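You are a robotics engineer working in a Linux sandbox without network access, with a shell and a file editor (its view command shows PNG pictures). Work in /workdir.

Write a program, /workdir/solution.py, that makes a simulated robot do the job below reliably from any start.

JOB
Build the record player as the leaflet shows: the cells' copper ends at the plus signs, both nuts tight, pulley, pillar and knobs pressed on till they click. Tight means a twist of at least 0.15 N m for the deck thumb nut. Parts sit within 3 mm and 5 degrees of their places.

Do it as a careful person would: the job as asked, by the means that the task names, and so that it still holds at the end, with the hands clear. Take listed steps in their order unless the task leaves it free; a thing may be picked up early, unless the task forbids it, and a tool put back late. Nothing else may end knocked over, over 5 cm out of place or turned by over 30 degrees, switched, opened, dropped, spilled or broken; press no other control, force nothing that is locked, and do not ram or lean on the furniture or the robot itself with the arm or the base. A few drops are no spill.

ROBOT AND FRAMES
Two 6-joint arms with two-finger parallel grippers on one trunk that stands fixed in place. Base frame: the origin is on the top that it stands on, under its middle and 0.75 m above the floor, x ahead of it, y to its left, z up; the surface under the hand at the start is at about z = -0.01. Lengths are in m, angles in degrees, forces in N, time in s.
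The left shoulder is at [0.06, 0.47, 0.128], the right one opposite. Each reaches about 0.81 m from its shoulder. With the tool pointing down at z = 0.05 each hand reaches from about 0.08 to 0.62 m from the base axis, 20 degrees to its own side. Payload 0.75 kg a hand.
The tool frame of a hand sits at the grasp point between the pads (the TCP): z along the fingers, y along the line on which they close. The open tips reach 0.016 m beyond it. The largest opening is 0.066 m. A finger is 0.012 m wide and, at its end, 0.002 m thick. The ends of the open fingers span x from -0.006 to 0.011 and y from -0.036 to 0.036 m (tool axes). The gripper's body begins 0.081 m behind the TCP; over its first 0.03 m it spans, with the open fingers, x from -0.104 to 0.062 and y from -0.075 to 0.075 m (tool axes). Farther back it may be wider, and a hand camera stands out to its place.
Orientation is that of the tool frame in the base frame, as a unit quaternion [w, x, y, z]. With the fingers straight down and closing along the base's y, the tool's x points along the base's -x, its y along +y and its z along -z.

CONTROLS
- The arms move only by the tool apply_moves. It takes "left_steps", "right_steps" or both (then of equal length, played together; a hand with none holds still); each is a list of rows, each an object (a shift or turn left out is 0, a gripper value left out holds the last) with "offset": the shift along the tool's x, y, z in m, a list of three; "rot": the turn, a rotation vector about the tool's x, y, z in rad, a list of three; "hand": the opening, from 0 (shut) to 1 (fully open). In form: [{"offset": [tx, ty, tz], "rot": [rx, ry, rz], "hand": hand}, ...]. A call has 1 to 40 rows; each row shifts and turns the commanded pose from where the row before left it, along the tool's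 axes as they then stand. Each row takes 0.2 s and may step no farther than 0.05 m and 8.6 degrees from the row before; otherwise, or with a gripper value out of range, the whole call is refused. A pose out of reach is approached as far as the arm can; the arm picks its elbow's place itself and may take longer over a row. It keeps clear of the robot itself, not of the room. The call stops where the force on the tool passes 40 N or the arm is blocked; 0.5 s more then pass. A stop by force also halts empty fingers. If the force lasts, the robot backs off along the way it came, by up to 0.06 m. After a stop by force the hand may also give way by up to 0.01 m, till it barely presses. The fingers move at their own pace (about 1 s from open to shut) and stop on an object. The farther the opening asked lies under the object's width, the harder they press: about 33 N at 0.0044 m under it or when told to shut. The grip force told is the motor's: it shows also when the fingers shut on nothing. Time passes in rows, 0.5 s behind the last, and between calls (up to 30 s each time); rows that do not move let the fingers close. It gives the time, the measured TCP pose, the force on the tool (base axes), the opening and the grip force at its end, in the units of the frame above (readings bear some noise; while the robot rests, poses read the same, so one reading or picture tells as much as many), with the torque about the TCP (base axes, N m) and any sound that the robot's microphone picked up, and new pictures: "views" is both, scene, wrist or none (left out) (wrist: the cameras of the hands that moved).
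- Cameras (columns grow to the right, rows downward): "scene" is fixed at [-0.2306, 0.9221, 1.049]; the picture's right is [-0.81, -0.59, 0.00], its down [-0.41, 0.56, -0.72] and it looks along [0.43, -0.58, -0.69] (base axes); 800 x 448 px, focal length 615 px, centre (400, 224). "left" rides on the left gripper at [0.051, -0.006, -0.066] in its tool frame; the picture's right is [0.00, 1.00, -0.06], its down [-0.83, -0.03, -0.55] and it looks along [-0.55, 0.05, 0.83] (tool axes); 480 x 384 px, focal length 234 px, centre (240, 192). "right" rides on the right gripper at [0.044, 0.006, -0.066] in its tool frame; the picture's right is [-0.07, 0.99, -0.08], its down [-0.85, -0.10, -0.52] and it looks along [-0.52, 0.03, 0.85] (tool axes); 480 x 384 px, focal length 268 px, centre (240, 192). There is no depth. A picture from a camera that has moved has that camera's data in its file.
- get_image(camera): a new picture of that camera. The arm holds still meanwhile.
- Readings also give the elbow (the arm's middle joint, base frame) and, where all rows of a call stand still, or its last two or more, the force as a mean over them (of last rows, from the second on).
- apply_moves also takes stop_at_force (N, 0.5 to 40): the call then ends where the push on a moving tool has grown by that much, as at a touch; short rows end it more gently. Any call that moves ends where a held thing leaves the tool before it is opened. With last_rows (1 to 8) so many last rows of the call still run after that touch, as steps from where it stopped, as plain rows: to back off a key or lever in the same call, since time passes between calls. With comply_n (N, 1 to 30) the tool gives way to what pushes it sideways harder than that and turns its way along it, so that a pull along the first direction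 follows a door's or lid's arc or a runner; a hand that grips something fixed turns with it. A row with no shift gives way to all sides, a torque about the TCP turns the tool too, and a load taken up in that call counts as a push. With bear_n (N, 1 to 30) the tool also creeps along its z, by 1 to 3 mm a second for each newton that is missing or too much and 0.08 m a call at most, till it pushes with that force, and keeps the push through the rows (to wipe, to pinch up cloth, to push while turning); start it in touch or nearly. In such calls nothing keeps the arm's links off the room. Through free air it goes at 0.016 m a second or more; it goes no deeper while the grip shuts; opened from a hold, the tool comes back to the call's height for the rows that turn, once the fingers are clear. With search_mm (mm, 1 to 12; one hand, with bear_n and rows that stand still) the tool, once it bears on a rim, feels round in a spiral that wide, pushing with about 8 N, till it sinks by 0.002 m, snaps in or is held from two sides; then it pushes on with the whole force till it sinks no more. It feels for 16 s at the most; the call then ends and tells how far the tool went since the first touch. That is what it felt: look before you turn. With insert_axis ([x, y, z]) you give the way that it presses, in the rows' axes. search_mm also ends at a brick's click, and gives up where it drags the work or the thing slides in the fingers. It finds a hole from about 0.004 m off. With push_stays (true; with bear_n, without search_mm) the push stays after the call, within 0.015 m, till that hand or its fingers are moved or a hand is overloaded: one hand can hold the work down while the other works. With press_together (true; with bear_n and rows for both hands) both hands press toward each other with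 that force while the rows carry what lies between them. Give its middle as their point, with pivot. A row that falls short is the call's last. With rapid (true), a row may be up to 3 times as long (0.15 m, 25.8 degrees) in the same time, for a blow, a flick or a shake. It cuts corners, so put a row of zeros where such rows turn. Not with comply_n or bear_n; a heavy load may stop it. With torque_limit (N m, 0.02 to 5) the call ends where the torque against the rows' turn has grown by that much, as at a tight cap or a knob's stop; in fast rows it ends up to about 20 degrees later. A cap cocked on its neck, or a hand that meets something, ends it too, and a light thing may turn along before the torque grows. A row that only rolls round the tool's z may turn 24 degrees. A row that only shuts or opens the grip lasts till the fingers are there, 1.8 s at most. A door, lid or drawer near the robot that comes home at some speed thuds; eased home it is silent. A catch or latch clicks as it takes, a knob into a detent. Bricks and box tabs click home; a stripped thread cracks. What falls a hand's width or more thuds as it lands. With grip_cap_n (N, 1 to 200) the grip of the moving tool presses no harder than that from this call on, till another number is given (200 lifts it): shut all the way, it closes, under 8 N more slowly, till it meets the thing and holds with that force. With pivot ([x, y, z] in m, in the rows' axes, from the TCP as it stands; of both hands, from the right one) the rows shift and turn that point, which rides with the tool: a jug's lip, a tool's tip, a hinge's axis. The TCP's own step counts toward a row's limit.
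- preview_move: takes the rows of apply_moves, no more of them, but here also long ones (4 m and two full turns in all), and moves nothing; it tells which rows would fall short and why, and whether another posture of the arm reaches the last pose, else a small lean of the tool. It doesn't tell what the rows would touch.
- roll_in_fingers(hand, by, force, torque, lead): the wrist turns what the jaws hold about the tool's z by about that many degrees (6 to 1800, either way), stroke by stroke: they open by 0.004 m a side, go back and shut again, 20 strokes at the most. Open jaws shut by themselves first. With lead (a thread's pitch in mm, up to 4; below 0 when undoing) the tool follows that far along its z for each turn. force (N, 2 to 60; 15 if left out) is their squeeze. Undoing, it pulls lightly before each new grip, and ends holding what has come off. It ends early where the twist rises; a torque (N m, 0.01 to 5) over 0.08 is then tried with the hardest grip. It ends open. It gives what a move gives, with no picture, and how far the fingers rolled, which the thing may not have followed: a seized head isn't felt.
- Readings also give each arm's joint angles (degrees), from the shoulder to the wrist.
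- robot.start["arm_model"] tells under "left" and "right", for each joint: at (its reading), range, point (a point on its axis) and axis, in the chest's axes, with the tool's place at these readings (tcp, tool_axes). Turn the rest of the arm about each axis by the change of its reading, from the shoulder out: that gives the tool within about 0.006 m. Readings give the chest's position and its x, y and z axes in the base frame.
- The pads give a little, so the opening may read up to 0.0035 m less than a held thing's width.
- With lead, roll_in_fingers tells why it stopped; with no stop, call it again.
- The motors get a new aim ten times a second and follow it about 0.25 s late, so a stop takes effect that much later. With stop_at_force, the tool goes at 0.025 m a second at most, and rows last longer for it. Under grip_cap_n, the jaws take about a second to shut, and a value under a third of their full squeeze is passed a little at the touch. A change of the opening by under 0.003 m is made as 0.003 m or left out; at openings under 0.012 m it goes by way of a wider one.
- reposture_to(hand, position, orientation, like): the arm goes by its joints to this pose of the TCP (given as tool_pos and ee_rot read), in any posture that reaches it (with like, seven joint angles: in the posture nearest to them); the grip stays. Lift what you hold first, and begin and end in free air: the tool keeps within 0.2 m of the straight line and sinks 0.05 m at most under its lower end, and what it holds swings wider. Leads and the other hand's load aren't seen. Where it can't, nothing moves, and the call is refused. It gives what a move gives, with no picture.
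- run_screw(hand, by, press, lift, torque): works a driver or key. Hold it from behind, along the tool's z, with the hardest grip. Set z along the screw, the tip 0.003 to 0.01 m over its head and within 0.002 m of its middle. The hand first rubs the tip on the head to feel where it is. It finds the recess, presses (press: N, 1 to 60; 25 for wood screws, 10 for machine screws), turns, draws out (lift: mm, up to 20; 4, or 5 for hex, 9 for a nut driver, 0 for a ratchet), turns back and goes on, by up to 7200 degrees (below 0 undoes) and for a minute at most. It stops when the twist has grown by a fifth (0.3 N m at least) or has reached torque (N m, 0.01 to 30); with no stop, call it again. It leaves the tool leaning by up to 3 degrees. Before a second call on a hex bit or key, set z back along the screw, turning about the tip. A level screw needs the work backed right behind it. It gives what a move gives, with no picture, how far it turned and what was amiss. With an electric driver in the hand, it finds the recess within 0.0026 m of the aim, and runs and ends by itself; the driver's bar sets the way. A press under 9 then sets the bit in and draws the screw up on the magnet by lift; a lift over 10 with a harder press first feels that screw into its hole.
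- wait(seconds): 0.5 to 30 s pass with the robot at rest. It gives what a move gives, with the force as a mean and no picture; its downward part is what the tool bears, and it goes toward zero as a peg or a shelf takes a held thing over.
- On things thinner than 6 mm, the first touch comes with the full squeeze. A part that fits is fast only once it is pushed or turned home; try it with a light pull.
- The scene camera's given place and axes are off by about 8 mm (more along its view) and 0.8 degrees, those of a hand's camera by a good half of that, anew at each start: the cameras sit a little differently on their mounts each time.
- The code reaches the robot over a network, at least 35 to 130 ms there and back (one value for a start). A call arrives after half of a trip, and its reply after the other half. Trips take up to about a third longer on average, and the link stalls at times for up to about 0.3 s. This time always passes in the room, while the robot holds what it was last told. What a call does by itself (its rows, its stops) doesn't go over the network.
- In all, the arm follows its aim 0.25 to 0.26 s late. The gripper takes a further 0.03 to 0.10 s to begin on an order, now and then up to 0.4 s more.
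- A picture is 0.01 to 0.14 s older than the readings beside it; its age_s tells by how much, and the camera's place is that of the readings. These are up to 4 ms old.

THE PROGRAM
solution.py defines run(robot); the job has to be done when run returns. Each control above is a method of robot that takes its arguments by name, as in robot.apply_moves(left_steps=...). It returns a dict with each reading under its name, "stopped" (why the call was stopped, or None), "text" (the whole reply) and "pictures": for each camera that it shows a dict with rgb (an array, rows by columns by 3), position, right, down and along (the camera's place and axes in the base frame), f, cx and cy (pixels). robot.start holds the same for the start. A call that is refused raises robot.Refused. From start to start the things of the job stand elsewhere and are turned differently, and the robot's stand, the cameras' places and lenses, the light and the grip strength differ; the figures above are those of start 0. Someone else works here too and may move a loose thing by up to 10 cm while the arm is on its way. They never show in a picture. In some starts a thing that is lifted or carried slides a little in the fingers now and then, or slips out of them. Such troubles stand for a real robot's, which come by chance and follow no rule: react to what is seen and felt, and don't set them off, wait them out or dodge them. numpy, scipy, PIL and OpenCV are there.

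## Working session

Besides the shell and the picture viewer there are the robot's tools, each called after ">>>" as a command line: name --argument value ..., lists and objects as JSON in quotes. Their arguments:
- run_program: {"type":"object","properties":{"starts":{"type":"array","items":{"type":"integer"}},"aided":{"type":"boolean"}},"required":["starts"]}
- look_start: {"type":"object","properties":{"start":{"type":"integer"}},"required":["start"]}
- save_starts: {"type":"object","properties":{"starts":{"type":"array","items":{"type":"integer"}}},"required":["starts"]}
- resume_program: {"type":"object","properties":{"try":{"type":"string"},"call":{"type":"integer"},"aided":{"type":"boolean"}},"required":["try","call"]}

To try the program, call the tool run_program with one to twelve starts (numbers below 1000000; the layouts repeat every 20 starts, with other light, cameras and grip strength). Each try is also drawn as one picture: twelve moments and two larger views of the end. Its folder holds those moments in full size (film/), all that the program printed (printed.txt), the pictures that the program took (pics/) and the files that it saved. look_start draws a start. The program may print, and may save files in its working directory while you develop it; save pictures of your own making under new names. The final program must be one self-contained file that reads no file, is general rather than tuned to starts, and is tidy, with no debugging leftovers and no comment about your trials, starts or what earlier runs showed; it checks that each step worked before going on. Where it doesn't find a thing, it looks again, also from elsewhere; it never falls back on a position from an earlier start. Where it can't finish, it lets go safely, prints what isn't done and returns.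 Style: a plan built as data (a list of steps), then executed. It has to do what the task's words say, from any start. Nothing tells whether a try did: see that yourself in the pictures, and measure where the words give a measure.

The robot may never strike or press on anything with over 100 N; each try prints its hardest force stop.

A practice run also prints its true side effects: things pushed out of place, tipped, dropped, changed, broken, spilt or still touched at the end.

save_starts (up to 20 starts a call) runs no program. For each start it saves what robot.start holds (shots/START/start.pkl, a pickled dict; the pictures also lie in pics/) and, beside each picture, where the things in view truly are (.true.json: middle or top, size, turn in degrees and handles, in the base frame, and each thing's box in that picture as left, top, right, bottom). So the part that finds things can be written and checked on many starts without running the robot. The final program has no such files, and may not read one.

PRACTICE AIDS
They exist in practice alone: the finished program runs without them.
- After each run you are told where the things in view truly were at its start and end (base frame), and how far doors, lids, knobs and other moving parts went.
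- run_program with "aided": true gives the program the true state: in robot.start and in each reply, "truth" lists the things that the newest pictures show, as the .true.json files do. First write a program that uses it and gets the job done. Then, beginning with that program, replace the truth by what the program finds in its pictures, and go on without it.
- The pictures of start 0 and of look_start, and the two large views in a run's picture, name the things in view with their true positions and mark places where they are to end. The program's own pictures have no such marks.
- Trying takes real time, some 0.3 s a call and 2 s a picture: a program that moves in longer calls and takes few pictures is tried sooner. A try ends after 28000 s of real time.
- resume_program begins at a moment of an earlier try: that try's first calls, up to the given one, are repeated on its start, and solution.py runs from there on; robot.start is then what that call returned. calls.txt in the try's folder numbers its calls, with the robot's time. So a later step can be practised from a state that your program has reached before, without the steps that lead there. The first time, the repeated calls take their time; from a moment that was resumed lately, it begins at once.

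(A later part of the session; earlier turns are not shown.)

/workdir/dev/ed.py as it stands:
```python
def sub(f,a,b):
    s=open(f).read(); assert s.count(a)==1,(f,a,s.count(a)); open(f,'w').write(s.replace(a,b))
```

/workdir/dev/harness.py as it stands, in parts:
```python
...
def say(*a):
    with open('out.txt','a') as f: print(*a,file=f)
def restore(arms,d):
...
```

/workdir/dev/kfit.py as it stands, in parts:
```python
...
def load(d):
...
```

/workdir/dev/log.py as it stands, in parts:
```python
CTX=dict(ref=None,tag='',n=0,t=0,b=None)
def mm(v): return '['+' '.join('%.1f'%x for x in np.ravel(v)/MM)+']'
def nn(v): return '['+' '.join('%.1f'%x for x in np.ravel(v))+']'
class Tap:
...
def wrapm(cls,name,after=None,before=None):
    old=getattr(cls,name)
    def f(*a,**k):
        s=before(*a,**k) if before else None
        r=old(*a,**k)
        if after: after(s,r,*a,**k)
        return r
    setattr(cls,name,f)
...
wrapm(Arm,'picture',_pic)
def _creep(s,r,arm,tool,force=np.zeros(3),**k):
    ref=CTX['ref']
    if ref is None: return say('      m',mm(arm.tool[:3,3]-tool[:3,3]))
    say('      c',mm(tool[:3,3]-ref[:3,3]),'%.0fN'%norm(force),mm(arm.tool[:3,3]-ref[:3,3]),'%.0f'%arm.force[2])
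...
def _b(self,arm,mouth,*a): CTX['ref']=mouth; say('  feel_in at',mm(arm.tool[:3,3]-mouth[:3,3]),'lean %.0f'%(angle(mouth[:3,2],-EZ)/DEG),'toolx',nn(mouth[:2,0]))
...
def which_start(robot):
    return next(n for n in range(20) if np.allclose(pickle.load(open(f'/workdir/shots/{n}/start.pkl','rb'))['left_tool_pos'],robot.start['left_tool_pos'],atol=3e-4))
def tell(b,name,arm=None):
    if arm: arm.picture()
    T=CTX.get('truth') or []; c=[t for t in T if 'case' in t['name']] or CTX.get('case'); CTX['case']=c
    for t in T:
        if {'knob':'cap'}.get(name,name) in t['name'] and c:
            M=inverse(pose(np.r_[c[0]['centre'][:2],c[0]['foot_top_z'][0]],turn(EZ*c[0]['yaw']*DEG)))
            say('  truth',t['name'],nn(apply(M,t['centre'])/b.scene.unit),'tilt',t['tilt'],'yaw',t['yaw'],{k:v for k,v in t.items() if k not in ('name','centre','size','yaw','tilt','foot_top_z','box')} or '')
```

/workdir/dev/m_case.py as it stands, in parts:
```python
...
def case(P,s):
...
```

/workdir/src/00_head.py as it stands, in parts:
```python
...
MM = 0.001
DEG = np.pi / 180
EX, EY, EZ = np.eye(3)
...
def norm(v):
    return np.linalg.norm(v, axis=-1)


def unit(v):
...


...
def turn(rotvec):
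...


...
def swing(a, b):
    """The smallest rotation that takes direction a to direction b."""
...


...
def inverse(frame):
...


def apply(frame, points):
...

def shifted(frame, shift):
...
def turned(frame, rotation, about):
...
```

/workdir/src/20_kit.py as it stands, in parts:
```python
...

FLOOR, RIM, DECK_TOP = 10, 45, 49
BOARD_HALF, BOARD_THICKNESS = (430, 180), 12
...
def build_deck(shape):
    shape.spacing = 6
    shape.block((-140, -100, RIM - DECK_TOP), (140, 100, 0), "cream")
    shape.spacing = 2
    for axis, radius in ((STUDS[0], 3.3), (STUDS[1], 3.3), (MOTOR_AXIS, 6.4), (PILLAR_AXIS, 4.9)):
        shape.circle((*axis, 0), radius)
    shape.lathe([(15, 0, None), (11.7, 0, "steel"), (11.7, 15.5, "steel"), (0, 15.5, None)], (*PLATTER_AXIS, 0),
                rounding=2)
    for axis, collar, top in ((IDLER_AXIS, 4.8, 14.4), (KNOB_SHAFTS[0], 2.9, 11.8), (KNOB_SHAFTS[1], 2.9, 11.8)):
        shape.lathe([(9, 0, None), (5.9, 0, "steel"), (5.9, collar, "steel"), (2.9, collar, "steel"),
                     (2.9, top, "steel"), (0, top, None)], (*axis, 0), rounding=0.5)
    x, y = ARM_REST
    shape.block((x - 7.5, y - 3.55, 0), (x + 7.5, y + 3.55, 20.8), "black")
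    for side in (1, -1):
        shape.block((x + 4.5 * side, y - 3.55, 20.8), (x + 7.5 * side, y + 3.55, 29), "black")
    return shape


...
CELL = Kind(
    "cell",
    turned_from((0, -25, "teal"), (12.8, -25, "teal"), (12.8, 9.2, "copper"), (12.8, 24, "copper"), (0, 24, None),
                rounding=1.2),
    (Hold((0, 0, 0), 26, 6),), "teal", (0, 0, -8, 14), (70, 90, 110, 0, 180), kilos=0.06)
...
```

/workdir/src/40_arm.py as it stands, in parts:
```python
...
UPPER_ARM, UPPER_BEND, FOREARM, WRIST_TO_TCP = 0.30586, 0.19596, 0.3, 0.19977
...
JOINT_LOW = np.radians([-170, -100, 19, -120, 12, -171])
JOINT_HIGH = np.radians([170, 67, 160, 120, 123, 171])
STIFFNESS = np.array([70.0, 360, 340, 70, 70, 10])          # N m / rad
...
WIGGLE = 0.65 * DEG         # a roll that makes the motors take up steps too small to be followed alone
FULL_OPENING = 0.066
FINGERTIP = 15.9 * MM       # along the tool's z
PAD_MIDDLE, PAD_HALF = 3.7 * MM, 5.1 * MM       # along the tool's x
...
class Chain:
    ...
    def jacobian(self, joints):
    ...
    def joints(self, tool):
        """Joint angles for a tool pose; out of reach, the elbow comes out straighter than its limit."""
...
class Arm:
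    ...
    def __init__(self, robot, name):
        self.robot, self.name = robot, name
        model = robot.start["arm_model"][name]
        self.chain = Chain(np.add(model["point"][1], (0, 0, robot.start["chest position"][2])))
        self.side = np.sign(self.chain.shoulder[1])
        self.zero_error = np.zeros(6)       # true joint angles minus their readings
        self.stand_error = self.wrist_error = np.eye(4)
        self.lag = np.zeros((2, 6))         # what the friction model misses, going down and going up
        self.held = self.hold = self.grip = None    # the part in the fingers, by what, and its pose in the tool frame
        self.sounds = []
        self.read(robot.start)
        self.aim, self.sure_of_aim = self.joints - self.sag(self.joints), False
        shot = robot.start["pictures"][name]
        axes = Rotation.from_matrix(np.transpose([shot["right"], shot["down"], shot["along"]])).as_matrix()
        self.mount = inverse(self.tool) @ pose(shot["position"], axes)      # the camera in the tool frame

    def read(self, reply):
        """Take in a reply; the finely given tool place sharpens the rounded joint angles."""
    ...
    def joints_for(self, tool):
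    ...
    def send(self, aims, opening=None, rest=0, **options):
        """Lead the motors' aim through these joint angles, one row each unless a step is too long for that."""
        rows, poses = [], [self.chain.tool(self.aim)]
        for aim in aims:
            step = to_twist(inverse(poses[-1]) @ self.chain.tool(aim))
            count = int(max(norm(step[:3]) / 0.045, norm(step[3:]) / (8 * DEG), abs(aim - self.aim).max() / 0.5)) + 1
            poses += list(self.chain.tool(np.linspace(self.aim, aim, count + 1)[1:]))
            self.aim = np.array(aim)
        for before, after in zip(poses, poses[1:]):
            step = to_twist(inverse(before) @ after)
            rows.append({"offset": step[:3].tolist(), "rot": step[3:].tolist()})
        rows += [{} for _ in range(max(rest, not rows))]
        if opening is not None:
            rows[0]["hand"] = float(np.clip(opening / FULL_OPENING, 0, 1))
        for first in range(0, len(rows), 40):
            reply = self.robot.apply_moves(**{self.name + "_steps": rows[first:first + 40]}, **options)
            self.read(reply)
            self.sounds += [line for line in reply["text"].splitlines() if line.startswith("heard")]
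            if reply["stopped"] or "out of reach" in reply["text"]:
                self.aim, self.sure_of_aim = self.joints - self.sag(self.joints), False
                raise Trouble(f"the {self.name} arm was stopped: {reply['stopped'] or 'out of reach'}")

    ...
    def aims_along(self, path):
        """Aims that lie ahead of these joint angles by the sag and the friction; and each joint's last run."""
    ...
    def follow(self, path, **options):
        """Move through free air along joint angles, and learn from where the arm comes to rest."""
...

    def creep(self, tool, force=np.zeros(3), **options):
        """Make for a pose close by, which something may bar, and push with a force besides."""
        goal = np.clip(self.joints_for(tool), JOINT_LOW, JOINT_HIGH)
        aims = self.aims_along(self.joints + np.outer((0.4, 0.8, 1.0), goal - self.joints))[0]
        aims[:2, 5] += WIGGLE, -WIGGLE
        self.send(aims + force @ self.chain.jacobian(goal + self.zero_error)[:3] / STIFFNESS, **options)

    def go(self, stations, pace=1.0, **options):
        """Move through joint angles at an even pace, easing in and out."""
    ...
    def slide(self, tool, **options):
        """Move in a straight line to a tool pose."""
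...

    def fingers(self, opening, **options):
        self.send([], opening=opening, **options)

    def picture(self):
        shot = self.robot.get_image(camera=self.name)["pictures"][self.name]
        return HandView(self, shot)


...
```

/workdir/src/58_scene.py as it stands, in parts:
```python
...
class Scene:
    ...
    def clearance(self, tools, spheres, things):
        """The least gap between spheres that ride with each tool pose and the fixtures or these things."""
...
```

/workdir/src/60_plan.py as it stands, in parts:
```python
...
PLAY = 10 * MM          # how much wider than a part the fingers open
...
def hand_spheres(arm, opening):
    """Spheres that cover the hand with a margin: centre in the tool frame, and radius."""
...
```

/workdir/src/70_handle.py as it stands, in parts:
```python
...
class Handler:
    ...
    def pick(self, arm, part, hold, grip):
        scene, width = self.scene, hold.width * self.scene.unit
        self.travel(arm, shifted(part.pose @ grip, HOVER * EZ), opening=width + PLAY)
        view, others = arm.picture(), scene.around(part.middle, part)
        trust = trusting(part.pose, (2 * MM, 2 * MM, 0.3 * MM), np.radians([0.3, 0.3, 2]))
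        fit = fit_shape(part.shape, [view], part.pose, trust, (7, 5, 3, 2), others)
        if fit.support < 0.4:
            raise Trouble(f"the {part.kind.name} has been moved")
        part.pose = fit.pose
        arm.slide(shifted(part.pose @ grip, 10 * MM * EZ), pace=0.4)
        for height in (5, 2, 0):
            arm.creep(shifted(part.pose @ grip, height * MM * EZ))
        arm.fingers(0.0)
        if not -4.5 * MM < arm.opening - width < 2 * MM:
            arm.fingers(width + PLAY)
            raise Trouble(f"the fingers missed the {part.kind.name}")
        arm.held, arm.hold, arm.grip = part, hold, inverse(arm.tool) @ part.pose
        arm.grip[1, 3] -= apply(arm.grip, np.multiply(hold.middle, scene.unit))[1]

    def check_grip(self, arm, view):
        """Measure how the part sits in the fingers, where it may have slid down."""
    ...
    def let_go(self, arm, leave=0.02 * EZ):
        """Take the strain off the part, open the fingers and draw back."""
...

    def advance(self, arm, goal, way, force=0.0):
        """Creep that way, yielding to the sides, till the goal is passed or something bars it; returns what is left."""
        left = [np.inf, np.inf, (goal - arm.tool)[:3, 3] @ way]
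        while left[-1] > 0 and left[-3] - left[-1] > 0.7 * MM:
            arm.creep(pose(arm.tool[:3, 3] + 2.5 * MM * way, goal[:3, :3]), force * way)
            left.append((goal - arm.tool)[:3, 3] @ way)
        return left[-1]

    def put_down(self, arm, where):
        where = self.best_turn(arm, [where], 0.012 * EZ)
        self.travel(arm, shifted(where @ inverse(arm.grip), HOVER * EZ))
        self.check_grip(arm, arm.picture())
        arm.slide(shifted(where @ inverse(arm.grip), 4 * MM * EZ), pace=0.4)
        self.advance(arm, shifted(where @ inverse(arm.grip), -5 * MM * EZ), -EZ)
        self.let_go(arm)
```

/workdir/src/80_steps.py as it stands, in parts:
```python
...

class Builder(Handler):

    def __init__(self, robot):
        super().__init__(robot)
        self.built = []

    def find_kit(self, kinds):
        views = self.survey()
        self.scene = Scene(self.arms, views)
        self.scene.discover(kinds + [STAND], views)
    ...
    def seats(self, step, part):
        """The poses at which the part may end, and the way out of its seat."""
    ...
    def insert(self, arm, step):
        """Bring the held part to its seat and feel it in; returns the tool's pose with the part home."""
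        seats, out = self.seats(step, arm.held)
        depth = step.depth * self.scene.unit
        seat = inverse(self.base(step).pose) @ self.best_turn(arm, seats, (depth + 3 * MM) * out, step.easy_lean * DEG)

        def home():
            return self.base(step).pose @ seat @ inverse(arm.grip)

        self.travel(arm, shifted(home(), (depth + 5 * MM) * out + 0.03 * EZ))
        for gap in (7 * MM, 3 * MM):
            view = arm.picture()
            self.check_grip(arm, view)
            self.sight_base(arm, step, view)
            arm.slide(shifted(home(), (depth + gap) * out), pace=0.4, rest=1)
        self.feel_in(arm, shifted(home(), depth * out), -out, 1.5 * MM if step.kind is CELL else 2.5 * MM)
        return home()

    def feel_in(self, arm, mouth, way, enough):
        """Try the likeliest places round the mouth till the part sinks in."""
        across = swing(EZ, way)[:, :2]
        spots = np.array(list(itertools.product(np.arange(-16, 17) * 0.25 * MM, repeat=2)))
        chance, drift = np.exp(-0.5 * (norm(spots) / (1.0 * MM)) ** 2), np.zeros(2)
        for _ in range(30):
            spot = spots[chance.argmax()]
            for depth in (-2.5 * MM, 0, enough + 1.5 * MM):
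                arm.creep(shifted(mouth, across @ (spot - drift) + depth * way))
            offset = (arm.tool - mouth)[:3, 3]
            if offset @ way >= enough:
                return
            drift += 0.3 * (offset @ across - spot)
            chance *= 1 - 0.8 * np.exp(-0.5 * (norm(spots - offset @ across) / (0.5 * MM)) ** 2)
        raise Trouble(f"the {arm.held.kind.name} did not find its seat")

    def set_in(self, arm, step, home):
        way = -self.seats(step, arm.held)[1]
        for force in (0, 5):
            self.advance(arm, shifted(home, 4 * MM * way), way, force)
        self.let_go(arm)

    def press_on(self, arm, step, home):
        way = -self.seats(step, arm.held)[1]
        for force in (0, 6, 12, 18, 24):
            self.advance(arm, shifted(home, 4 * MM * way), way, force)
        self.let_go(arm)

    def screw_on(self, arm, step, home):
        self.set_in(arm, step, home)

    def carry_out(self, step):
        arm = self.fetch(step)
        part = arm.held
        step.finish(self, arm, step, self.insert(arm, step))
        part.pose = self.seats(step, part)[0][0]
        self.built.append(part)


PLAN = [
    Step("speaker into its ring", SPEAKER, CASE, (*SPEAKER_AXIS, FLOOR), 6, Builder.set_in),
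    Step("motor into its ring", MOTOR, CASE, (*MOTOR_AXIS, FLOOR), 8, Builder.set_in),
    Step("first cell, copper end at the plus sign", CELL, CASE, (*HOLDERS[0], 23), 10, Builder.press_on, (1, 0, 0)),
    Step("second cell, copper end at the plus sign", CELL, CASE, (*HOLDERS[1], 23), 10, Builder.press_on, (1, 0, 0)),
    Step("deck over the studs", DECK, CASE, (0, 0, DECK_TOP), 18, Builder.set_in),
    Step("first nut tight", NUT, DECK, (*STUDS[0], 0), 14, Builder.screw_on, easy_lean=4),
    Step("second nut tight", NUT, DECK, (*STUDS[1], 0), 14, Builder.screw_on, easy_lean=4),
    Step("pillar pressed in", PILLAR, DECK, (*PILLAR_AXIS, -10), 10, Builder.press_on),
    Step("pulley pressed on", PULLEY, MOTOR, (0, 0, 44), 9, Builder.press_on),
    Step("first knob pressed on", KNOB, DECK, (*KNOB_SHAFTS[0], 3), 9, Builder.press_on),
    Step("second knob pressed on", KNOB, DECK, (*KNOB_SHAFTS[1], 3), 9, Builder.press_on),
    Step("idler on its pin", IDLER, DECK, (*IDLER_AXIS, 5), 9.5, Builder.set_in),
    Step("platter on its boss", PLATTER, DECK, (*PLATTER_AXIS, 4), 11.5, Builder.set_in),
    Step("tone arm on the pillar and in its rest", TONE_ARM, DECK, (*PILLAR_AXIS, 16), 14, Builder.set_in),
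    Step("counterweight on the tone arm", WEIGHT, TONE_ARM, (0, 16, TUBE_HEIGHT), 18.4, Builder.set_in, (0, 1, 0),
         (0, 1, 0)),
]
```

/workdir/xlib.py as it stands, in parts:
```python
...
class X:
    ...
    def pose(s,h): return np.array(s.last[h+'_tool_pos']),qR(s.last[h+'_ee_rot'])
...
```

```bash
cd /workdir && cat > /tmp/e.py <<'EOF'
exec(open('/workdir/dev/ed.py').read())
def cut(f,a,b,new):
    s=open(f).read(); i=s.index(a); j=s.index(b,i); open(f,'w').write(s[:i]+new+s[j:])
f='/workdir/src/40_arm.py'
sub(f,'''            count = int(max(norm(step[:3]) / 0.045, norm(step[3:]) / (8 * DEG), abs(aim - self.aim).max() / 0.5)) + 1
''','''            count = int(max(norm(step[:3]) / 0.045, norm(step[3:]) / widest, abs(aim - self.aim).max() / 0.5)) + 1
''')
sub(f,'''        rows, poses = [], [self.chain.tool(self.aim)]
''','''        rows, poses, widest = [], [self.chain.tool(self.aim)], (24 if "rapid" in options else 8) * DEG
''')
cut(f,'    def creep(','    def go(','''    def nudge(self, aims, force):
        """Three small steps of the aim, with a force to push with on top."""
        push = force @ self.chain.jacobian(self.joints + self.zero_error)[:3] / STIFFNESS
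        self.send(aims + push + np.outer((WIGGLE, -WIGGLE, 0), np.eye(6)[5]))

    def creep(self, tool, force=np.zeros(3)):
        """Make for a pose close by, which something may bar."""
        goal = np.clip(self.joints_for(tool), JOINT_LOW, JOINT_HIGH)
        self.nudge(self.aims_along(self.joints + np.outer((0.4, 0.8, 1.0), goal - self.joints))[0], force)

    def settle(self, tool, tolerance):
        """Creep through free air till the tool is at the pose."""
        beyond = np.zeros(3)
        for _ in range(6):
            self.creep(shifted(tool, beyond))
            miss = (tool - self.tool)[:3, 3]
            if norm(miss / tolerance) < 1:
                break
            beyond += 0.5 * miss

    def advance(self, goal, way, limit=TOUCH):
        """Creep that way, yielding to the sides, till the goal is passed, the push reaches the limit or it clicks.

        Returns the distance that is left.
        """
        push, left, heard, stalled = 0.0, (goal - self.tool)[:3, 3] @ way, self.clicks, False
        while left > 0 and self.clicks == heard:
            if stalled:
                more = np.clip(0.8 * (limit + self.force @ way), 2.5, 7)
                self.nudge(self.aim, more * way)
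                push += more
            else:
                push = max(push - 3, 0)
                self.creep(pose(self.tool[:3, 3] + 2.5 * MM * way, goal[:3, :3]), push * way)
            before, left = left, (goal - self.tool)[:3, 3] @ way
            stalled = before - left < 0.8 * MM
            if stalled and (-self.force @ way > limit or push > 1.5 * limit):
                break
        return left

''')
sub(f,'''            self.sounds += [line for line in reply["text"].splitlines() if line.startswith("heard")]
''','''            self.clicks += any(line.startswith("heard") and ("snap" in line or "click" in line)
                               for line in reply["text"].splitlines())
''')
sub(f,"        self.sounds = []\n","        self.clicks = 0\n")
sub(f,"FULL_OPENING = 0.066\n","TOUCH, FIRM = 7.0, 32.0     # pushes as read (N), of which the joints' friction takes about 3\nFULL_OPENING = 0.066\n")
cut(f,'    def fingers(','    def picture(','''    def fingers(self, opening):
        self.send([], opening=opening, rest=2)

    def shut_on(self, width, squeeze=200):
        """Shut the fingers; tells whether they hold something of this width."""
        self.send([], opening=0.0, rest=2, grip_cap_n=squeeze)
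        if self.opening > width:
            self.send([], rest=3)
        return -4.5 * MM < self.opening - width < 2 * MM

''')
f='/workdir/src/70_handle.py'
cut(f,'    def advance(','    def put_down','')
sub(f,"self.advance(arm, ","arm.advance(")
sub(f,'''        for height in (5, 2, 0):
            arm.creep(shifted(part.pose @ grip, height * MM * EZ))
        arm.fingers(0.0)
        if not -4.5 * MM < arm.opening - width < 2 * MM:
''','''        arm.creep(shifted(part.pose @ grip, 4 * MM * EZ))
        arm.settle(part.pose @ grip, np.multiply((1.8, 1.8, 1.2), MM))
        if not arm.shut_on(width):
''')
sub('/workdir/src/20_kit.py',"FLOOR, RIM, DECK_TOP = 10, 45, 49","FLOOR, RIM, DECK_TOP, DECK_THICKNESS = 10, 45, 50.4, 4")
sub('/workdir/src/20_kit.py',"RIM - DECK_TOP","-DECK_THICKNESS")
f='/workdir/src/80_steps.py'
cut(f,'''            for depth in (-2.5 * MM, 0''','''            drift +=''','''            arm.settle(shifted(mouth, across @ (spot - drift) - 2.5 * MM * way), 2 * MM)
            for depth in (0, enough + 1.5 * MM):
                arm.creep(shifted(mouth, across @ (spot - drift) + depth * way))
            if arm.advance(shifted(mouth, enough * way), way) <= 0:
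                return
            offset = (arm.tool - mouth)[:3, 3]
''')
cut(f,'    def set_in(','    def carry_out','''    def set_in(self, arm, step, home):
        way = -self.seats(step, arm.held)[1]
        arm.advance(shifted(home, 4 * MM * way), way)
        self.let_go(arm)

    def press_on(self, arm, step, home):
        way = -self.seats(step, arm.held)[1]
        arm.advance(shifted(home, 6 * MM * way), way, FIRM)
        self.let_go(arm)

    def stroke(self, arm, centre):
        """Tool poses of the longest clockwise turn about the line from the wrist to this point between the pads."""
        wrist, pads = apply(arm.tool, -WRIST_TO_TCP * EZ), apply(arm.tool, NUT_IN_HAND)
        tool = shifted(turned(arm.tool, swing(pads - wrist, centre - wrist), pads), centre - pads)
        rolls = np.radians(np.arange(-160, 161, 20))
        tools = np.array([turned(tool, turn(unit(centre - wrist) * (roll - arm.joints[5])), centre) for roll in rolls])
        gaps = self.scene.clearance(tools, hand_spheres(arm, FULL_OPENING), []).min(1)
        nearest = abs(rolls - arm.joints[5]).argmin()
        spans = ndimage.label(gaps >= min(gaps[nearest], 5 * MM))[0]
        return tools[spans == spans[nearest]]

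    def screw_on(self, arm, step, home):
        nut, width = arm.held, arm.hold.width * self.scene.unit
        arm.advance(home, -EZ)
        centre = apply(arm.tool @ arm.grip, nut.shape.middle)
        for number in range(14):
            arm.creep(arm.tool)
            arm.fingers(width + PLAY)
            tools = self.stroke(arm, centre)
            path = arm.joints_for(tools)
            arm.follow(path[path[:, 5] < max(arm.joints[5], path[1, 5])][::-1], rapid=True)
            arm.settle(tools[0], 1.5 * MM)
            arm.shut_on(width, 10)
            z0 = apply(arm.tool, NUT_IN_HAND) - centre
            tools[:, 2, 3] -= np.linspace(0, 2 * MM, len(tools))
            arm.follow(arm.joints_for(tools), rapid=True)
            say('   stroke', len(tools), mm(z0), mm(apply(arm.tool, NUT_IN_HAND) - centre), mm(centre - apply(home @ arm.grip, nut.shape.middle)), nn(arm.force), '%.2f' % arm.torque[2], 'w%.1f' % (arm.opening / MM), arm.squeeze, CTX['t'])
            tell(self, 'nut', arm)
            g = arm.grip; arm.grip = inverse(arm.tool) @ pose(centre - nut.shape.middle); self.check_grip(arm, arm.picture()); centre[2] = apply(arm.tool @ arm.grip, nut.shape.middle)[2]; arm.grip = g
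            if arm.torque[2] > 0.2:
                break
        self.let_go(arm)

''')
sub(f,"class Builder(Handler):\n","NUT_IN_HAND = np.array([PAD_MIDDLE, 0, FINGERTIP - 3 * MM])\n\n\nclass Builder(Handler):\n")
s=open(f).read().replace("0), 14, Builder.screw_on","0), 12.2, Builder.screw_on").replace("DECK_TOP), 18,","DECK_TOP), 16.5,").replace("PLATTER_AXIS, 4), 11.5","PLATTER_AXIS, 5.4), 10").replace("1.5 * MM if step.kind is CELL else 2.5 * MM","-1 * MM if step.kind is CELL else 2.5 * MM"); open(f,'w').write(s)
f='/workdir/dev/log.py'
cut(f,"def _creep(","def _b(",'''def _nudge(s,r,arm,aims,force):
    if CTX['ref'] is not None: say('      c',mm(arm.tool[:3,3]-CTX['ref'][:3,3]),('+' if np.ndim(aims)==1 else '')+'%.0f'%norm(force),'%.0f'%arm.force[2])
wrapm(Arm,'nudge',_nudge)
''')
sub(f,"if {'knob':'cap'}.get(name,name) in t['name'] and c:","if t['name'].endswith({'knob':'cap','deck':'plate','idler':'wheel'}.get(name,name)) and c and norm(np.subtract(t['centre'],c[0]['centre']))<.16:")
EOF
python3 /tmp/e.py; python3 - <<'EOF'
s=open('/workdir/dev/ed.py').read()+'''def cut(f,a,b,new):
    s=open(f).read(); i=s.index(a); j=s.index(b,i) if b else len(s); open(f,'w').write(s[:i]+new+s[j:])
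'''
open('/workdir/dev/ed.py','w').write(s)
EOF
cat > body.py <<'EOF'
import dataclasses
def shut_tamp(b,arm,top):
    arm.fingers(0.0); T=pose(top,arm.tool[:3,:3])@pose((-PAD_MIDDLE,0,-FINGERTIP)); CTX['ref']=T
    arm.slide(shifted(T,14*MM*EZ),pace=.4)
    arm.advance(shifted(T,-2*MM*EZ),-EZ,FIRM)
    arm.slide(shifted(T,25*MM*EZ),pace=.4)
def cell_in(b,arm,step,home):
    Builder.set_in(b,arm,step,home); tell(b,'cell',arm)
    shut_tamp(b,arm,apply(b.scene.case.pose,np.add(step.seat,(0,0,13))*b.scene.unit)); tell(b,'cell',arm)
def run(robot):
    b=CTX['b']=Builder(Tap(robot)); st=which_start(robot); sc=b.scene=restore(b.arms,pickle.load(open(f'/workdir/tmp/scene{st}.pkl','rb'))); b.built=[sc.case]
    todo={4:[2,3],9:[4,5],16:[4,6],3:[4,7,13,14]}[st]
    for i in todo:
        step=PLAN[i]; say('STEP',step.what,CTX['n'],CTX['t']); CTX['tag']=step.what; CTX['ref']=None
        if i==3: object.__setattr__(CELL.holds[0],'bite',2)
        if step.kind is CELL: step=dataclasses.replace(step,finish=cell_in)
        try: b.carry_out(step)
        except Trouble as e:
            say('TROUBLE',e); return
        for a in b.arms:
            if a.tool[2,3]<.2: a.slide(shifted(a.tool,.02*EZ)); tell(b,step.kind.name,a)
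EOF
bash dev/build.sh dev/harness.py dev/log.py body.py
```

```text
(no output)
```

>>> run_program --starts '[4,9,16,3]' --aided true

```text
start 4: the simulator could not run this start; take another

start 9: the program ran to its end; ended at 216 s after 124 calls; force stops 0; side effects: player nut1 is still touched; picture: runs/017_start9/film.png
truly, at the start (base frame, m): record player case middle [0.37, -0.013, 0.04], turned -105.0 degrees; turntable motor middle [0.153, -0.147, 0.035], turned -103.0 degrees; small loudspeaker middle [0.033, -0.327, 0.012], turned -42.0 degrees; baby cell middle [0.194, 0.133, 0.022], turned -78.0 degrees; baby cell middle [0.108, 0.073, 0.011], turned 109.0 degrees; deck plate middle [0.392, 0.294, 0.034], turned 165.0 degrees; idler wheel middle [0.219, -0.216, 0.015], turned -103.0 degrees; turntable platter middle [0.333, -0.243, 0.022], turned -109.0 degrees; tone arm middle [0.244, 0.012, 0.019], turned 167.0 degrees; counterweight middle [0.201, 0.021, 0.019], turned 36.0 degrees; deck thumb nut middle [0.226, -0.382, 0.016], turned 179.0 degrees; deck thumb nut middle [0.357, -0.38, 0.016], turned 0.0 degrees; motor pulley middle [0.229, -0.155, 0.016], turned -103.0 degrees; tone arm pillar middle [0.204, -0.281, 0.032], turned -103.0 degrees; push-on control cap middle [0.169, -0.395, 0.006], turned -24.0 degrees; push-on control cap middle [0.368, -0.441, 0.006], turned -114.0 degrees
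truly, at the end (base frame, m): record player case middle [0.368, -0.009, 0.04], turned -107.0 degrees; turntable motor middle [0.153, -0.147, 0.035], turned -103.0 degrees; small loudspeaker middle [0.033, -0.327, 0.012], turned -42.0 degrees; baby cell middle [0.192, 0.132, 0.022], turned -78.0 degrees; baby cell middle [0.108, 0.073, 0.011], turned 109.0 degrees; deck plate middle [0.368, -0.008, 0.07], turned -107.0 degrees; idler wheel middle [0.219, -0.216, 0.015], turned -103.0 degrees; turntable platter middle [0.333, -0.243, 0.022], turned -109.0 degrees; tone arm middle [0.244, 0.012, 0.019], turned 167.0 degrees; counterweight middle [0.198, 0.019, 0.018], turned 36.0 degrees; deck thumb nut middle [0.26, -0.097, 0.064], turned -59.0 degrees; deck thumb nut middle [0.357, -0.38, 0.016], turned 0.0 degrees; motor pulley middle [0.229, -0.155, 0.016], turned -103.0 degrees; tone arm pillar middle [0.204, -0.281, 0.032], turned -103.0 degrees; push-on control cap middle [0.169, -0.395, 0.006], turned -24.0 degrees; push-on control cap middle [0.368, -0.441, 0.006], turned -114.0 degrees

start 16: the program ran to its end; ended at 86 s after 45 calls; force stops 0; side effects: none; picture: runs/017_start16/film.png
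truly, at the start (base frame, m): record player case middle [0.402, 0.003, 0.037], turned -105.0 degrees; turntable motor middle [0.181, -0.135, 0.032], turned -100.0 degrees; small loudspeaker middle [0.066, -0.267, 0.008], turned 169.0 degrees; baby cell middle [0.253, 0.202, 0.019], turned 165.0 degrees; baby cell middle [0.12, 0.113, 0.007], turned -41.0 degrees; deck plate middle [0.382, 0.325, 0.03], turned 165.0 degrees; idler wheel middle [0.254, -0.202, 0.011], turned -100.0 degrees; turntable platter middle [0.363, -0.221, 0.018], turned -13.0 degrees; tone arm middle [0.264, 0.035, 0.015], turned 170.0 degrees; counterweight middle [0.186, 0.075, 0.015], turned 161.0 degrees; deck thumb nut middle [0.339, -0.381, 0.012], turned 111.0 degrees; deck thumb nut middle [0.374, -0.354, 0.012], turned 119.0 degrees; motor pulley middle [0.26, -0.138, 0.012], turned -100.0 degrees; tone arm pillar middle [0.264, -0.263, 0.019], turned -10.0 degrees; push-on control cap middle [0.178, -0.376, 0.002], turned 140.0 degrees; push-on control cap middle [0.428, -0.423, 0.002], turned 25.0 degrees
truly, at the end (base frame, m): record player case middle [0.402, 0.003, 0.037], turned -105.0 degrees; turntable motor middle [0.181, -0.135, 0.032], turned -100.0 degrees; small loudspeaker middle [0.066, -0.267, 0.008], turned 169.0 degrees; baby cell middle [0.12, 0.113, 0.007], turned -41.0 degrees; deck plate middle [0.402, 0.002, 0.068], turned -105.0 degrees; idler wheel middle [0.254, -0.202, 0.011], turned -100.0 degrees; turntable platter middle [0.363, -0.221, 0.018], turned -13.0 degrees; tone arm middle [0.264, 0.035, 0.015], turned 170.0 degrees; counterweight middle [0.183, 0.076, 0.014], turned 161.0 degrees; deck thumb nut middle [0.339, -0.381, 0.012], turned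 111.0 degrees; deck thumb nut middle [0.375, -0.354, 0.012], turned 119.0 degrees; motor pulley middle [0.26, -0.138, 0.012], turned -100.0 degrees; tone arm pillar middle [0.265, -0.263, 0.019], turned -10.0 degrees; push-on control cap middle [0.178, -0.376, 0.002], turned 140.0 degrees; push-on control cap middle [0.428, -0.423, 0.002], turned 25.0 degrees; grey project board middle [0.339, 0.037, 0.006], turned -100.0 degrees

start 3: the program ran to its end; ended at 382 s after 257 calls; force stops 0; side effects: none; picture: runs/017_start3/film.png
truly, at the start (base frame, m): record player case middle [0.391, 0.032, 0.037], turned -81.0 degrees; turntable motor middle [0.188, -0.149, 0.032], turned -92.0 degrees; small loudspeaker middle [0.095, -0.253, 0.008], turned -69.0 degrees; baby cell middle [0.101, 0.108, 0.007], turned -62.0 degrees; baby cell middle [0.206, 0.056, 0.019], turned 88.0 degrees; deck plate middle [0.35, 0.303, 0.03], turned -174.0 degrees; idler wheel middle [0.268, -0.205, 0.011], turned -92.0 degrees; turntable platter middle [0.388, -0.246, 0.018], turned 123.0 degrees; tone arm middle [0.248, 0.025, 0.015], turned 178.0 degrees; counterweight middle [0.137, 0.107, 0.002], turned -116.0 degrees; deck thumb nut middle [0.328, -0.37, 0.012], turned 92.0 degrees; deck thumb nut middle [0.448, -0.35, 0.012], turned -161.0 degrees; motor pulley middle [0.265, -0.143, 0.012], turned -92.0 degrees; tone arm pillar middle [0.265, -0.272, 0.029], turned 108.0 degrees; push-on control cap middle [0.197, -0.336, 0.014], turned -74.0 degrees; push-on control cap middle [0.279, -0.359, 0.014], turned -123.0 degrees
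truly, at the end (base frame, m): record player case middle [0.391, 0.032, 0.037], turned -81.0 degrees; turntable motor middle [0.188, -0.149, 0.032], turned -92.0 degrees; small loudspeaker middle [0.095, -0.253, 0.008], turned -69.0 degrees; baby cell middle [0.101, 0.108, 0.007], turned -62.0 degrees; baby cell middle [0.206, 0.056, 0.019], turned 88.0 degrees; deck plate middle [0.39, 0.032, 0.067], turned -82.0 degrees; idler wheel middle [0.267, -0.205, 0.011], turned -92.0 degrees; turntable platter middle [0.388, -0.247, 0.018], turned 123.0 degrees; tone arm middle [0.419, -0.068, 0.079], turned -82.0 degrees; counterweight middle [0.479, -0.06, 0.079], turned 98.0 degrees; deck thumb nut middle [0.328, -0.37, 0.012], turned 92.0 degrees; deck thumb nut middle [0.448, -0.35, 0.012], turned -161.0 degrees; motor pulley middle [0.265, -0.143, 0.012], turned -92.0 degrees; tone arm pillar middle [0.457, -0.063, 0.066], turned 96.0 degrees; push-on control cap middle [0.197, -0.336, 0.014], turned -74.0 degrees; push-on control cap middle [0.279, -0.36, 0.014], turned -123.0 degrees
```

```bash
cd /workdir && ls && ls runs | tail -8 && for s in 9 16 3; do echo "=== $s"; tail -n 70 runs/017_start$s/out.txt | cut -c1-260; done
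```

```text
body.py
dev
pics
runs
shots
solution.py
src
start0
tmp
xlib.py
015_start9
016_start3
016_start4
016_start6
016_start9
017_start16
017_start3
017_start9
=== 9
      c [0.9 0.1 0.4] 0 1
      c [-0.2 -0.7 -5.7] 0 1
  IN at [-0.2 -0.7 -5.7]
      c [-0.7 -0.1 -12.1] 0 0
      c [-0.8 -0.8 -15.3] 0 -1
      c [-0.5 -0.6 -15.3] 0 4
      c [-0.5 -0.7 -15.3] +2 7
      c [-0.5 -0.7 -15.4] +2 7
      c [-0.5 -0.7 -15.4] +2 14
      c [-0.5 -0.8 -15.4] 0 8
  truth deck plate [-1.0 -0.3 63.2] tilt 0 yaw -105.0 
STEP first nut tight 35 56.4
  inspect nut moved [0.1 -0.2 -0.2] tilt 0 pic 7
  picked right refit [0.2 -0.1 0.1] off [-0.3 0.0 -0.7] w 22.7/23.7 29N pic 8
  grip moved [-0.5 -0.0 0.6] [0.0 -0.1 -0.0] pic 9
  base moved [0.1 0.7 0.1]
  grip moved [0.0 0.0 -0.0] [-0.0 -0.1 0.0] pic 10
  base moved [0.1 -0.2 0.2]
  feel_in at [-0.4 0.1 2.6] lean 0 toolx [-1.0 -0.1]
      c [0.1 0.0 2.2] 0 -2
      c [0.5 -0.1 0.7] 0 -1
      c [0.1 -0.8 -7.0] 0 2
  IN at [0.1 -0.8 -7.0]
      c [0.1 -0.8 -7.0] 0 10
      c [0.1 -0.8 -7.1] 0 5
      c [-5.6 -2.5 -6.2] 0 -1
   stroke 17 [1.0 1.0 0.4] [-0.1 0.0 -2.2] [0.1 -0.8 4.6] [4.7 6.5 -4.8] 0.11 w23.0 8.0 107.6
  truth deck thumb nut [122.2 -81.7 62.1] tilt 0 yaw -163.0 
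  grip moved [-0.5 -0.1 0.4] [0.0 -0.2 0.0] pic 12
      c [-3.5 -4.6 -8.6] 0 -2
      c [-6.0 -2.5 -6.7] 0 3
   stroke 17 [0.3 -0.1 -1.3] [-0.1 -0.9 -1.7] [0.1 -0.8 4.2] [2.6 4.4 -4.8] 0.07 w22.7 8.0 121.9
  truth deck thumb nut [122.2 -81.7 61.1] tilt 0 yaw -116.0 
  grip moved [-0.3 0.0 0.8] [0.1 -0.1 -0.0] pic 14
      c [-3.5 -5.5 -8.5] 0 -3
      c [-6.0 -2.4 -8.0] 0 3
   stroke 17 [-0.0 0.0 -0.4] [-0.2 -0.6 -1.8] [0.1 -0.8 3.5] [4.3 6.2 -4.0] 0.13 w23.0 8.0 136.2
  truth deck thumb nut [122.2 -81.7 60.0] tilt 0 yaw -77.0 
  grip moved [-0.5 -0.1 0.8] [0.0 -0.2 -0.0] pic 16
      c [-3.6 -5.2 -9.4] 0 -0
      c [-6.6 -4.0 -9.6] 0 2
      c [-4.5 -1.8 -4.9] 0 -3
      c [-4.8 -3.1 -8.9] 0 3
   stroke 17 [0.7 0.8 -1.8] [-0.4 -1.1 -2.2] [0.1 -0.8 2.7] [4.0 5.8 -5.0] 0.16 w22.7 8.3 152.9
  truth deck thumb nut [122.2 -81.7 59.0] tilt 0 yaw -26.0 
  grip moved [-0.5 -0.0 1.1] [0.1 0.1 -0.0] pic 18
      c [-3.7 -5.7 -10.6] 0 -5
      c [-6.1 -2.7 -9.2] 0 3
   stroke 17 [-0.8 -0.5 -1.7] [-0.2 -1.0 -2.3] [0.1 -0.8 1.5] [3.8 4.3 -4.5] 0.18 w23.0 8.0 167.4
  truth deck thumb nut [122.2 -81.7 57.9] tilt 0 yaw 14.0 
  grip moved [-0.5 0.1 0.9] [0.1 0.6 -0.0] pic 20
      c [-3.6 -5.6 -11.8] 0 -3
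      c [-5.7 -2.3 -9.4] 0 3
      c [-5.4 -3.9 -12.0] 0 2
      c [-5.9 -2.9 -8.9] 0 -4
      c [-5.6 -3.0 -9.9] 0 3
   stroke 17 [0.6 0.4 -0.5] [-0.2 -0.4 -1.2] [0.1 -0.8 0.7] [4.2 3.9 -2.6] 0.10 w22.7 8.1 185.0
  truth deck thumb nut [122.2 -81.7 57.9] tilt 0 yaw 65.0 
  grip moved [-0.4 -0.0 1.0] [0.0 -0.2 0.0] pic 22
      c [-3.7 -5.2 -11.6] 0 -2
      c [-5.9 -2.8 -11.0] 0 1
   stroke 17 [0.3 0.2 -0.4] [0.2 0.4 -0.2] [0.1 -0.8 -0.3] [2.6 2.4 -2.3] 0.19 w23.0 8.6 199.3
  truth deck thumb nut [122.2 -81.7 56.9] tilt 0 yaw -51.0 
  grip moved [-0.5 -0.0 0.1] [0.0 -0.5 0.0] pic 24
      c [-3.4 -4.4 -11.6] 0 -2
      c [-7.0 -2.7 -11.9] 0 0
      c [-6.0 -2.7 -9.7] 0 -2
      c [-5.3 -3.5 -12.0] 0 2
   TEXT stopped in row 16 (right hand): the held thing left the tool; the commanded pose is now the measured one
TROUBLE the right arm was stopped: stopped in row 16 (right hand): the held thing left the tool; the commanded pose is now the measured one
=== 16
STEP deck over the studs 2 1.5
  inspect deck moved [-0.1 -0.2 0.2] tilt 0 pic 1
  picked left refit [-0.2 0.6 0.0] off [0.2 0.0 -0.3] w 22.8/22.9 24N pic 2
  grip moved [1.2 0.1 1.4] [0.3 -0.7 -0.1] pic 3
  base moved [0.0 0.0 0.0]
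  grip moved [0.1 0.0 -0.1] [0.1 -0.1 0.1] pic 4
  base moved [0.0 0.0 0.0]
  feel_in at [-0.8 0.5 2.3] lean 4 toolx [-1.0 0.3]
      c [-0.4 -0.3 1.3] 0 -4
      c [-0.6 -0.2 -1.7] 0 -0
      c [0.0 0.5 -5.9] 0 -1
  IN at [0.0 0.5 -5.9]
      c [-1.1 0.4 -10.1] 0 -1
      c [-0.6 0.7 -11.4] 0 -2
      c [-0.7 0.4 -12.2] 0 -3
      c [-0.5 -0.6 -13.8] +7 3
      c [-0.5 -0.6 -13.9] 4 12
      c [-0.4 -0.6 -13.9] 0 3
  truth deck plate [1.0 0.3 63.3] tilt 0 yaw -105.0 
STEP second nut tight 33 51.9
  inspect nut moved [-0.1 0.2 0.2] tilt 0 pic 7
  picked right refit [0.0 0.0 0.1] off [0.4 -0.1 -0.2] w 23.4/24.5 24N pic 8
   TEXT stopped in row 5 (right hand): the held thing left the tool; the commanded pose is now the measured one
TROUBLE the right arm was stopped: stopped in row 5 (right hand): the held thing left the tool; the commanded pose is now the measured one
=== 3
      c [1.4 2.9 -0.7] 0 -1
      c [0.5 1.2 -0.0] 0 -2
      c [-0.4 -0.4 0.1] 0 -2
      c [-0.3 -0.8 0.1] 0 -3
      c [2.6 3.7 -1.1] 0 0
      c [1.9 2.1 0.2] 0 -1
      c [-0.5 0.4 -1.0] 0 -2
      c [-0.5 -0.3 -0.6] 0 -4
      c [2.3 3.5 0.4] 0 -0
      c [1.0 1.7 1.3] 0 -2
      c [-0.5 0.3 1.4] 0 -2
      c [-0.2 -1.3 2.3] 0 -3
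      c [3.2 3.4 0.8] 0 -0
      c [1.7 2.1 0.1] 0 -1
      c [-0.5 1.1 0.0] 0 -2
      c [-0.6 1.0 -0.1] 0 -3
      c [1.8 5.0 1.1] 0 -0
      c [0.8 3.3 1.0] 0 -2
      c [-0.6 0.9 0.6] 0 -3
      c [-0.7 -0.2 1.1] 0 -4
      c [2.6 4.3 0.9] 0 -1
      c [1.7 3.0 -0.0] 0 -2
      c [-0.3 0.8 0.5] 0 -2
      c [-0.4 0.3 1.0] 0 -2
      c [1.7 3.3 -0.7] 0 -1
      c [1.3 2.7 -0.7] 0 -2
      c [-0.6 0.3 -1.1] 0 -2
      c [-0.6 -0.7 -1.3] 0 -2
      c [1.8 3.8 0.1] 0 1
      c [0.4 1.2 0.5] 0 -2
      c [-0.4 -0.3 0.8] 0 -3
      c [-0.3 -1.0 1.3] 0 -1
      c [3.2 4.2 0.4] 0 1
      c [2.0 2.1 1.4] 0 -2
      c [-0.8 1.6 1.1] 0 -2
      c [-0.7 1.3 1.8] 0 -2
      c [2.4 5.0 0.9] 0 -0
      c [0.9 2.9 0.5] 0 -1
      c [-0.9 2.0 0.5] 0 -2
      c [-0.7 1.2 1.2] 0 -2
      c [1.8 3.5 -0.8] 0 -1
      c [1.8 3.2 -0.6] 0 -1
      c [-0.6 1.1 -1.4] 0 -2
      c [-0.7 -0.3 -0.3] 0 -2
      c [2.2 4.4 -1.1] 0 -1
      c [1.2 1.9 -1.2] 0 -1
      c [-0.9 0.8 -1.6] 0 -1
      c [-0.7 -0.2 -0.6] 0 -2
      c [2.0 2.7 0.1] 0 -1
      c [0.5 1.2 -1.0] 0 -1
      c [-0.7 -0.3 -0.2] 0 -3
      c [-0.5 -1.7 0.8] 0 -3
      c [3.4 3.5 -1.7] 0 -0
      c [2.6 3.1 -5.4] 0 2
      c [1.5 4.6 -3.4] 0 -2
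      c [0.6 2.2 -3.2] 0 -1
      c [-0.7 0.0 -3.1] 0 -2
      c [-1.7 -1.5 -3.0] 0 -1
      c [-2.9 -3.0 -2.4] 0 -2
  IN at [-2.9 -3.0 -2.4]
      c [-5.3 -3.6 -1.3] 0 -2
      c [-7.2 -3.9 -1.0] 0 -2
      c [-9.9 -4.3 -1.4] 0 -1
      c [-11.7 -4.5 -0.4] 0 -1
      c [-13.8 -4.7 0.5] 0 -2
      c [-16.0 -4.8 1.2] 0 -3
      c [-17.0 -5.0 1.6] 0 -5
      c [-17.0 -5.1 1.8] 0 -3
      c [-17.1 -5.1 1.9] 0 -2
  truth counterweight [109.5 75.9 75.3] tilt 24 yaw 98.0 
```

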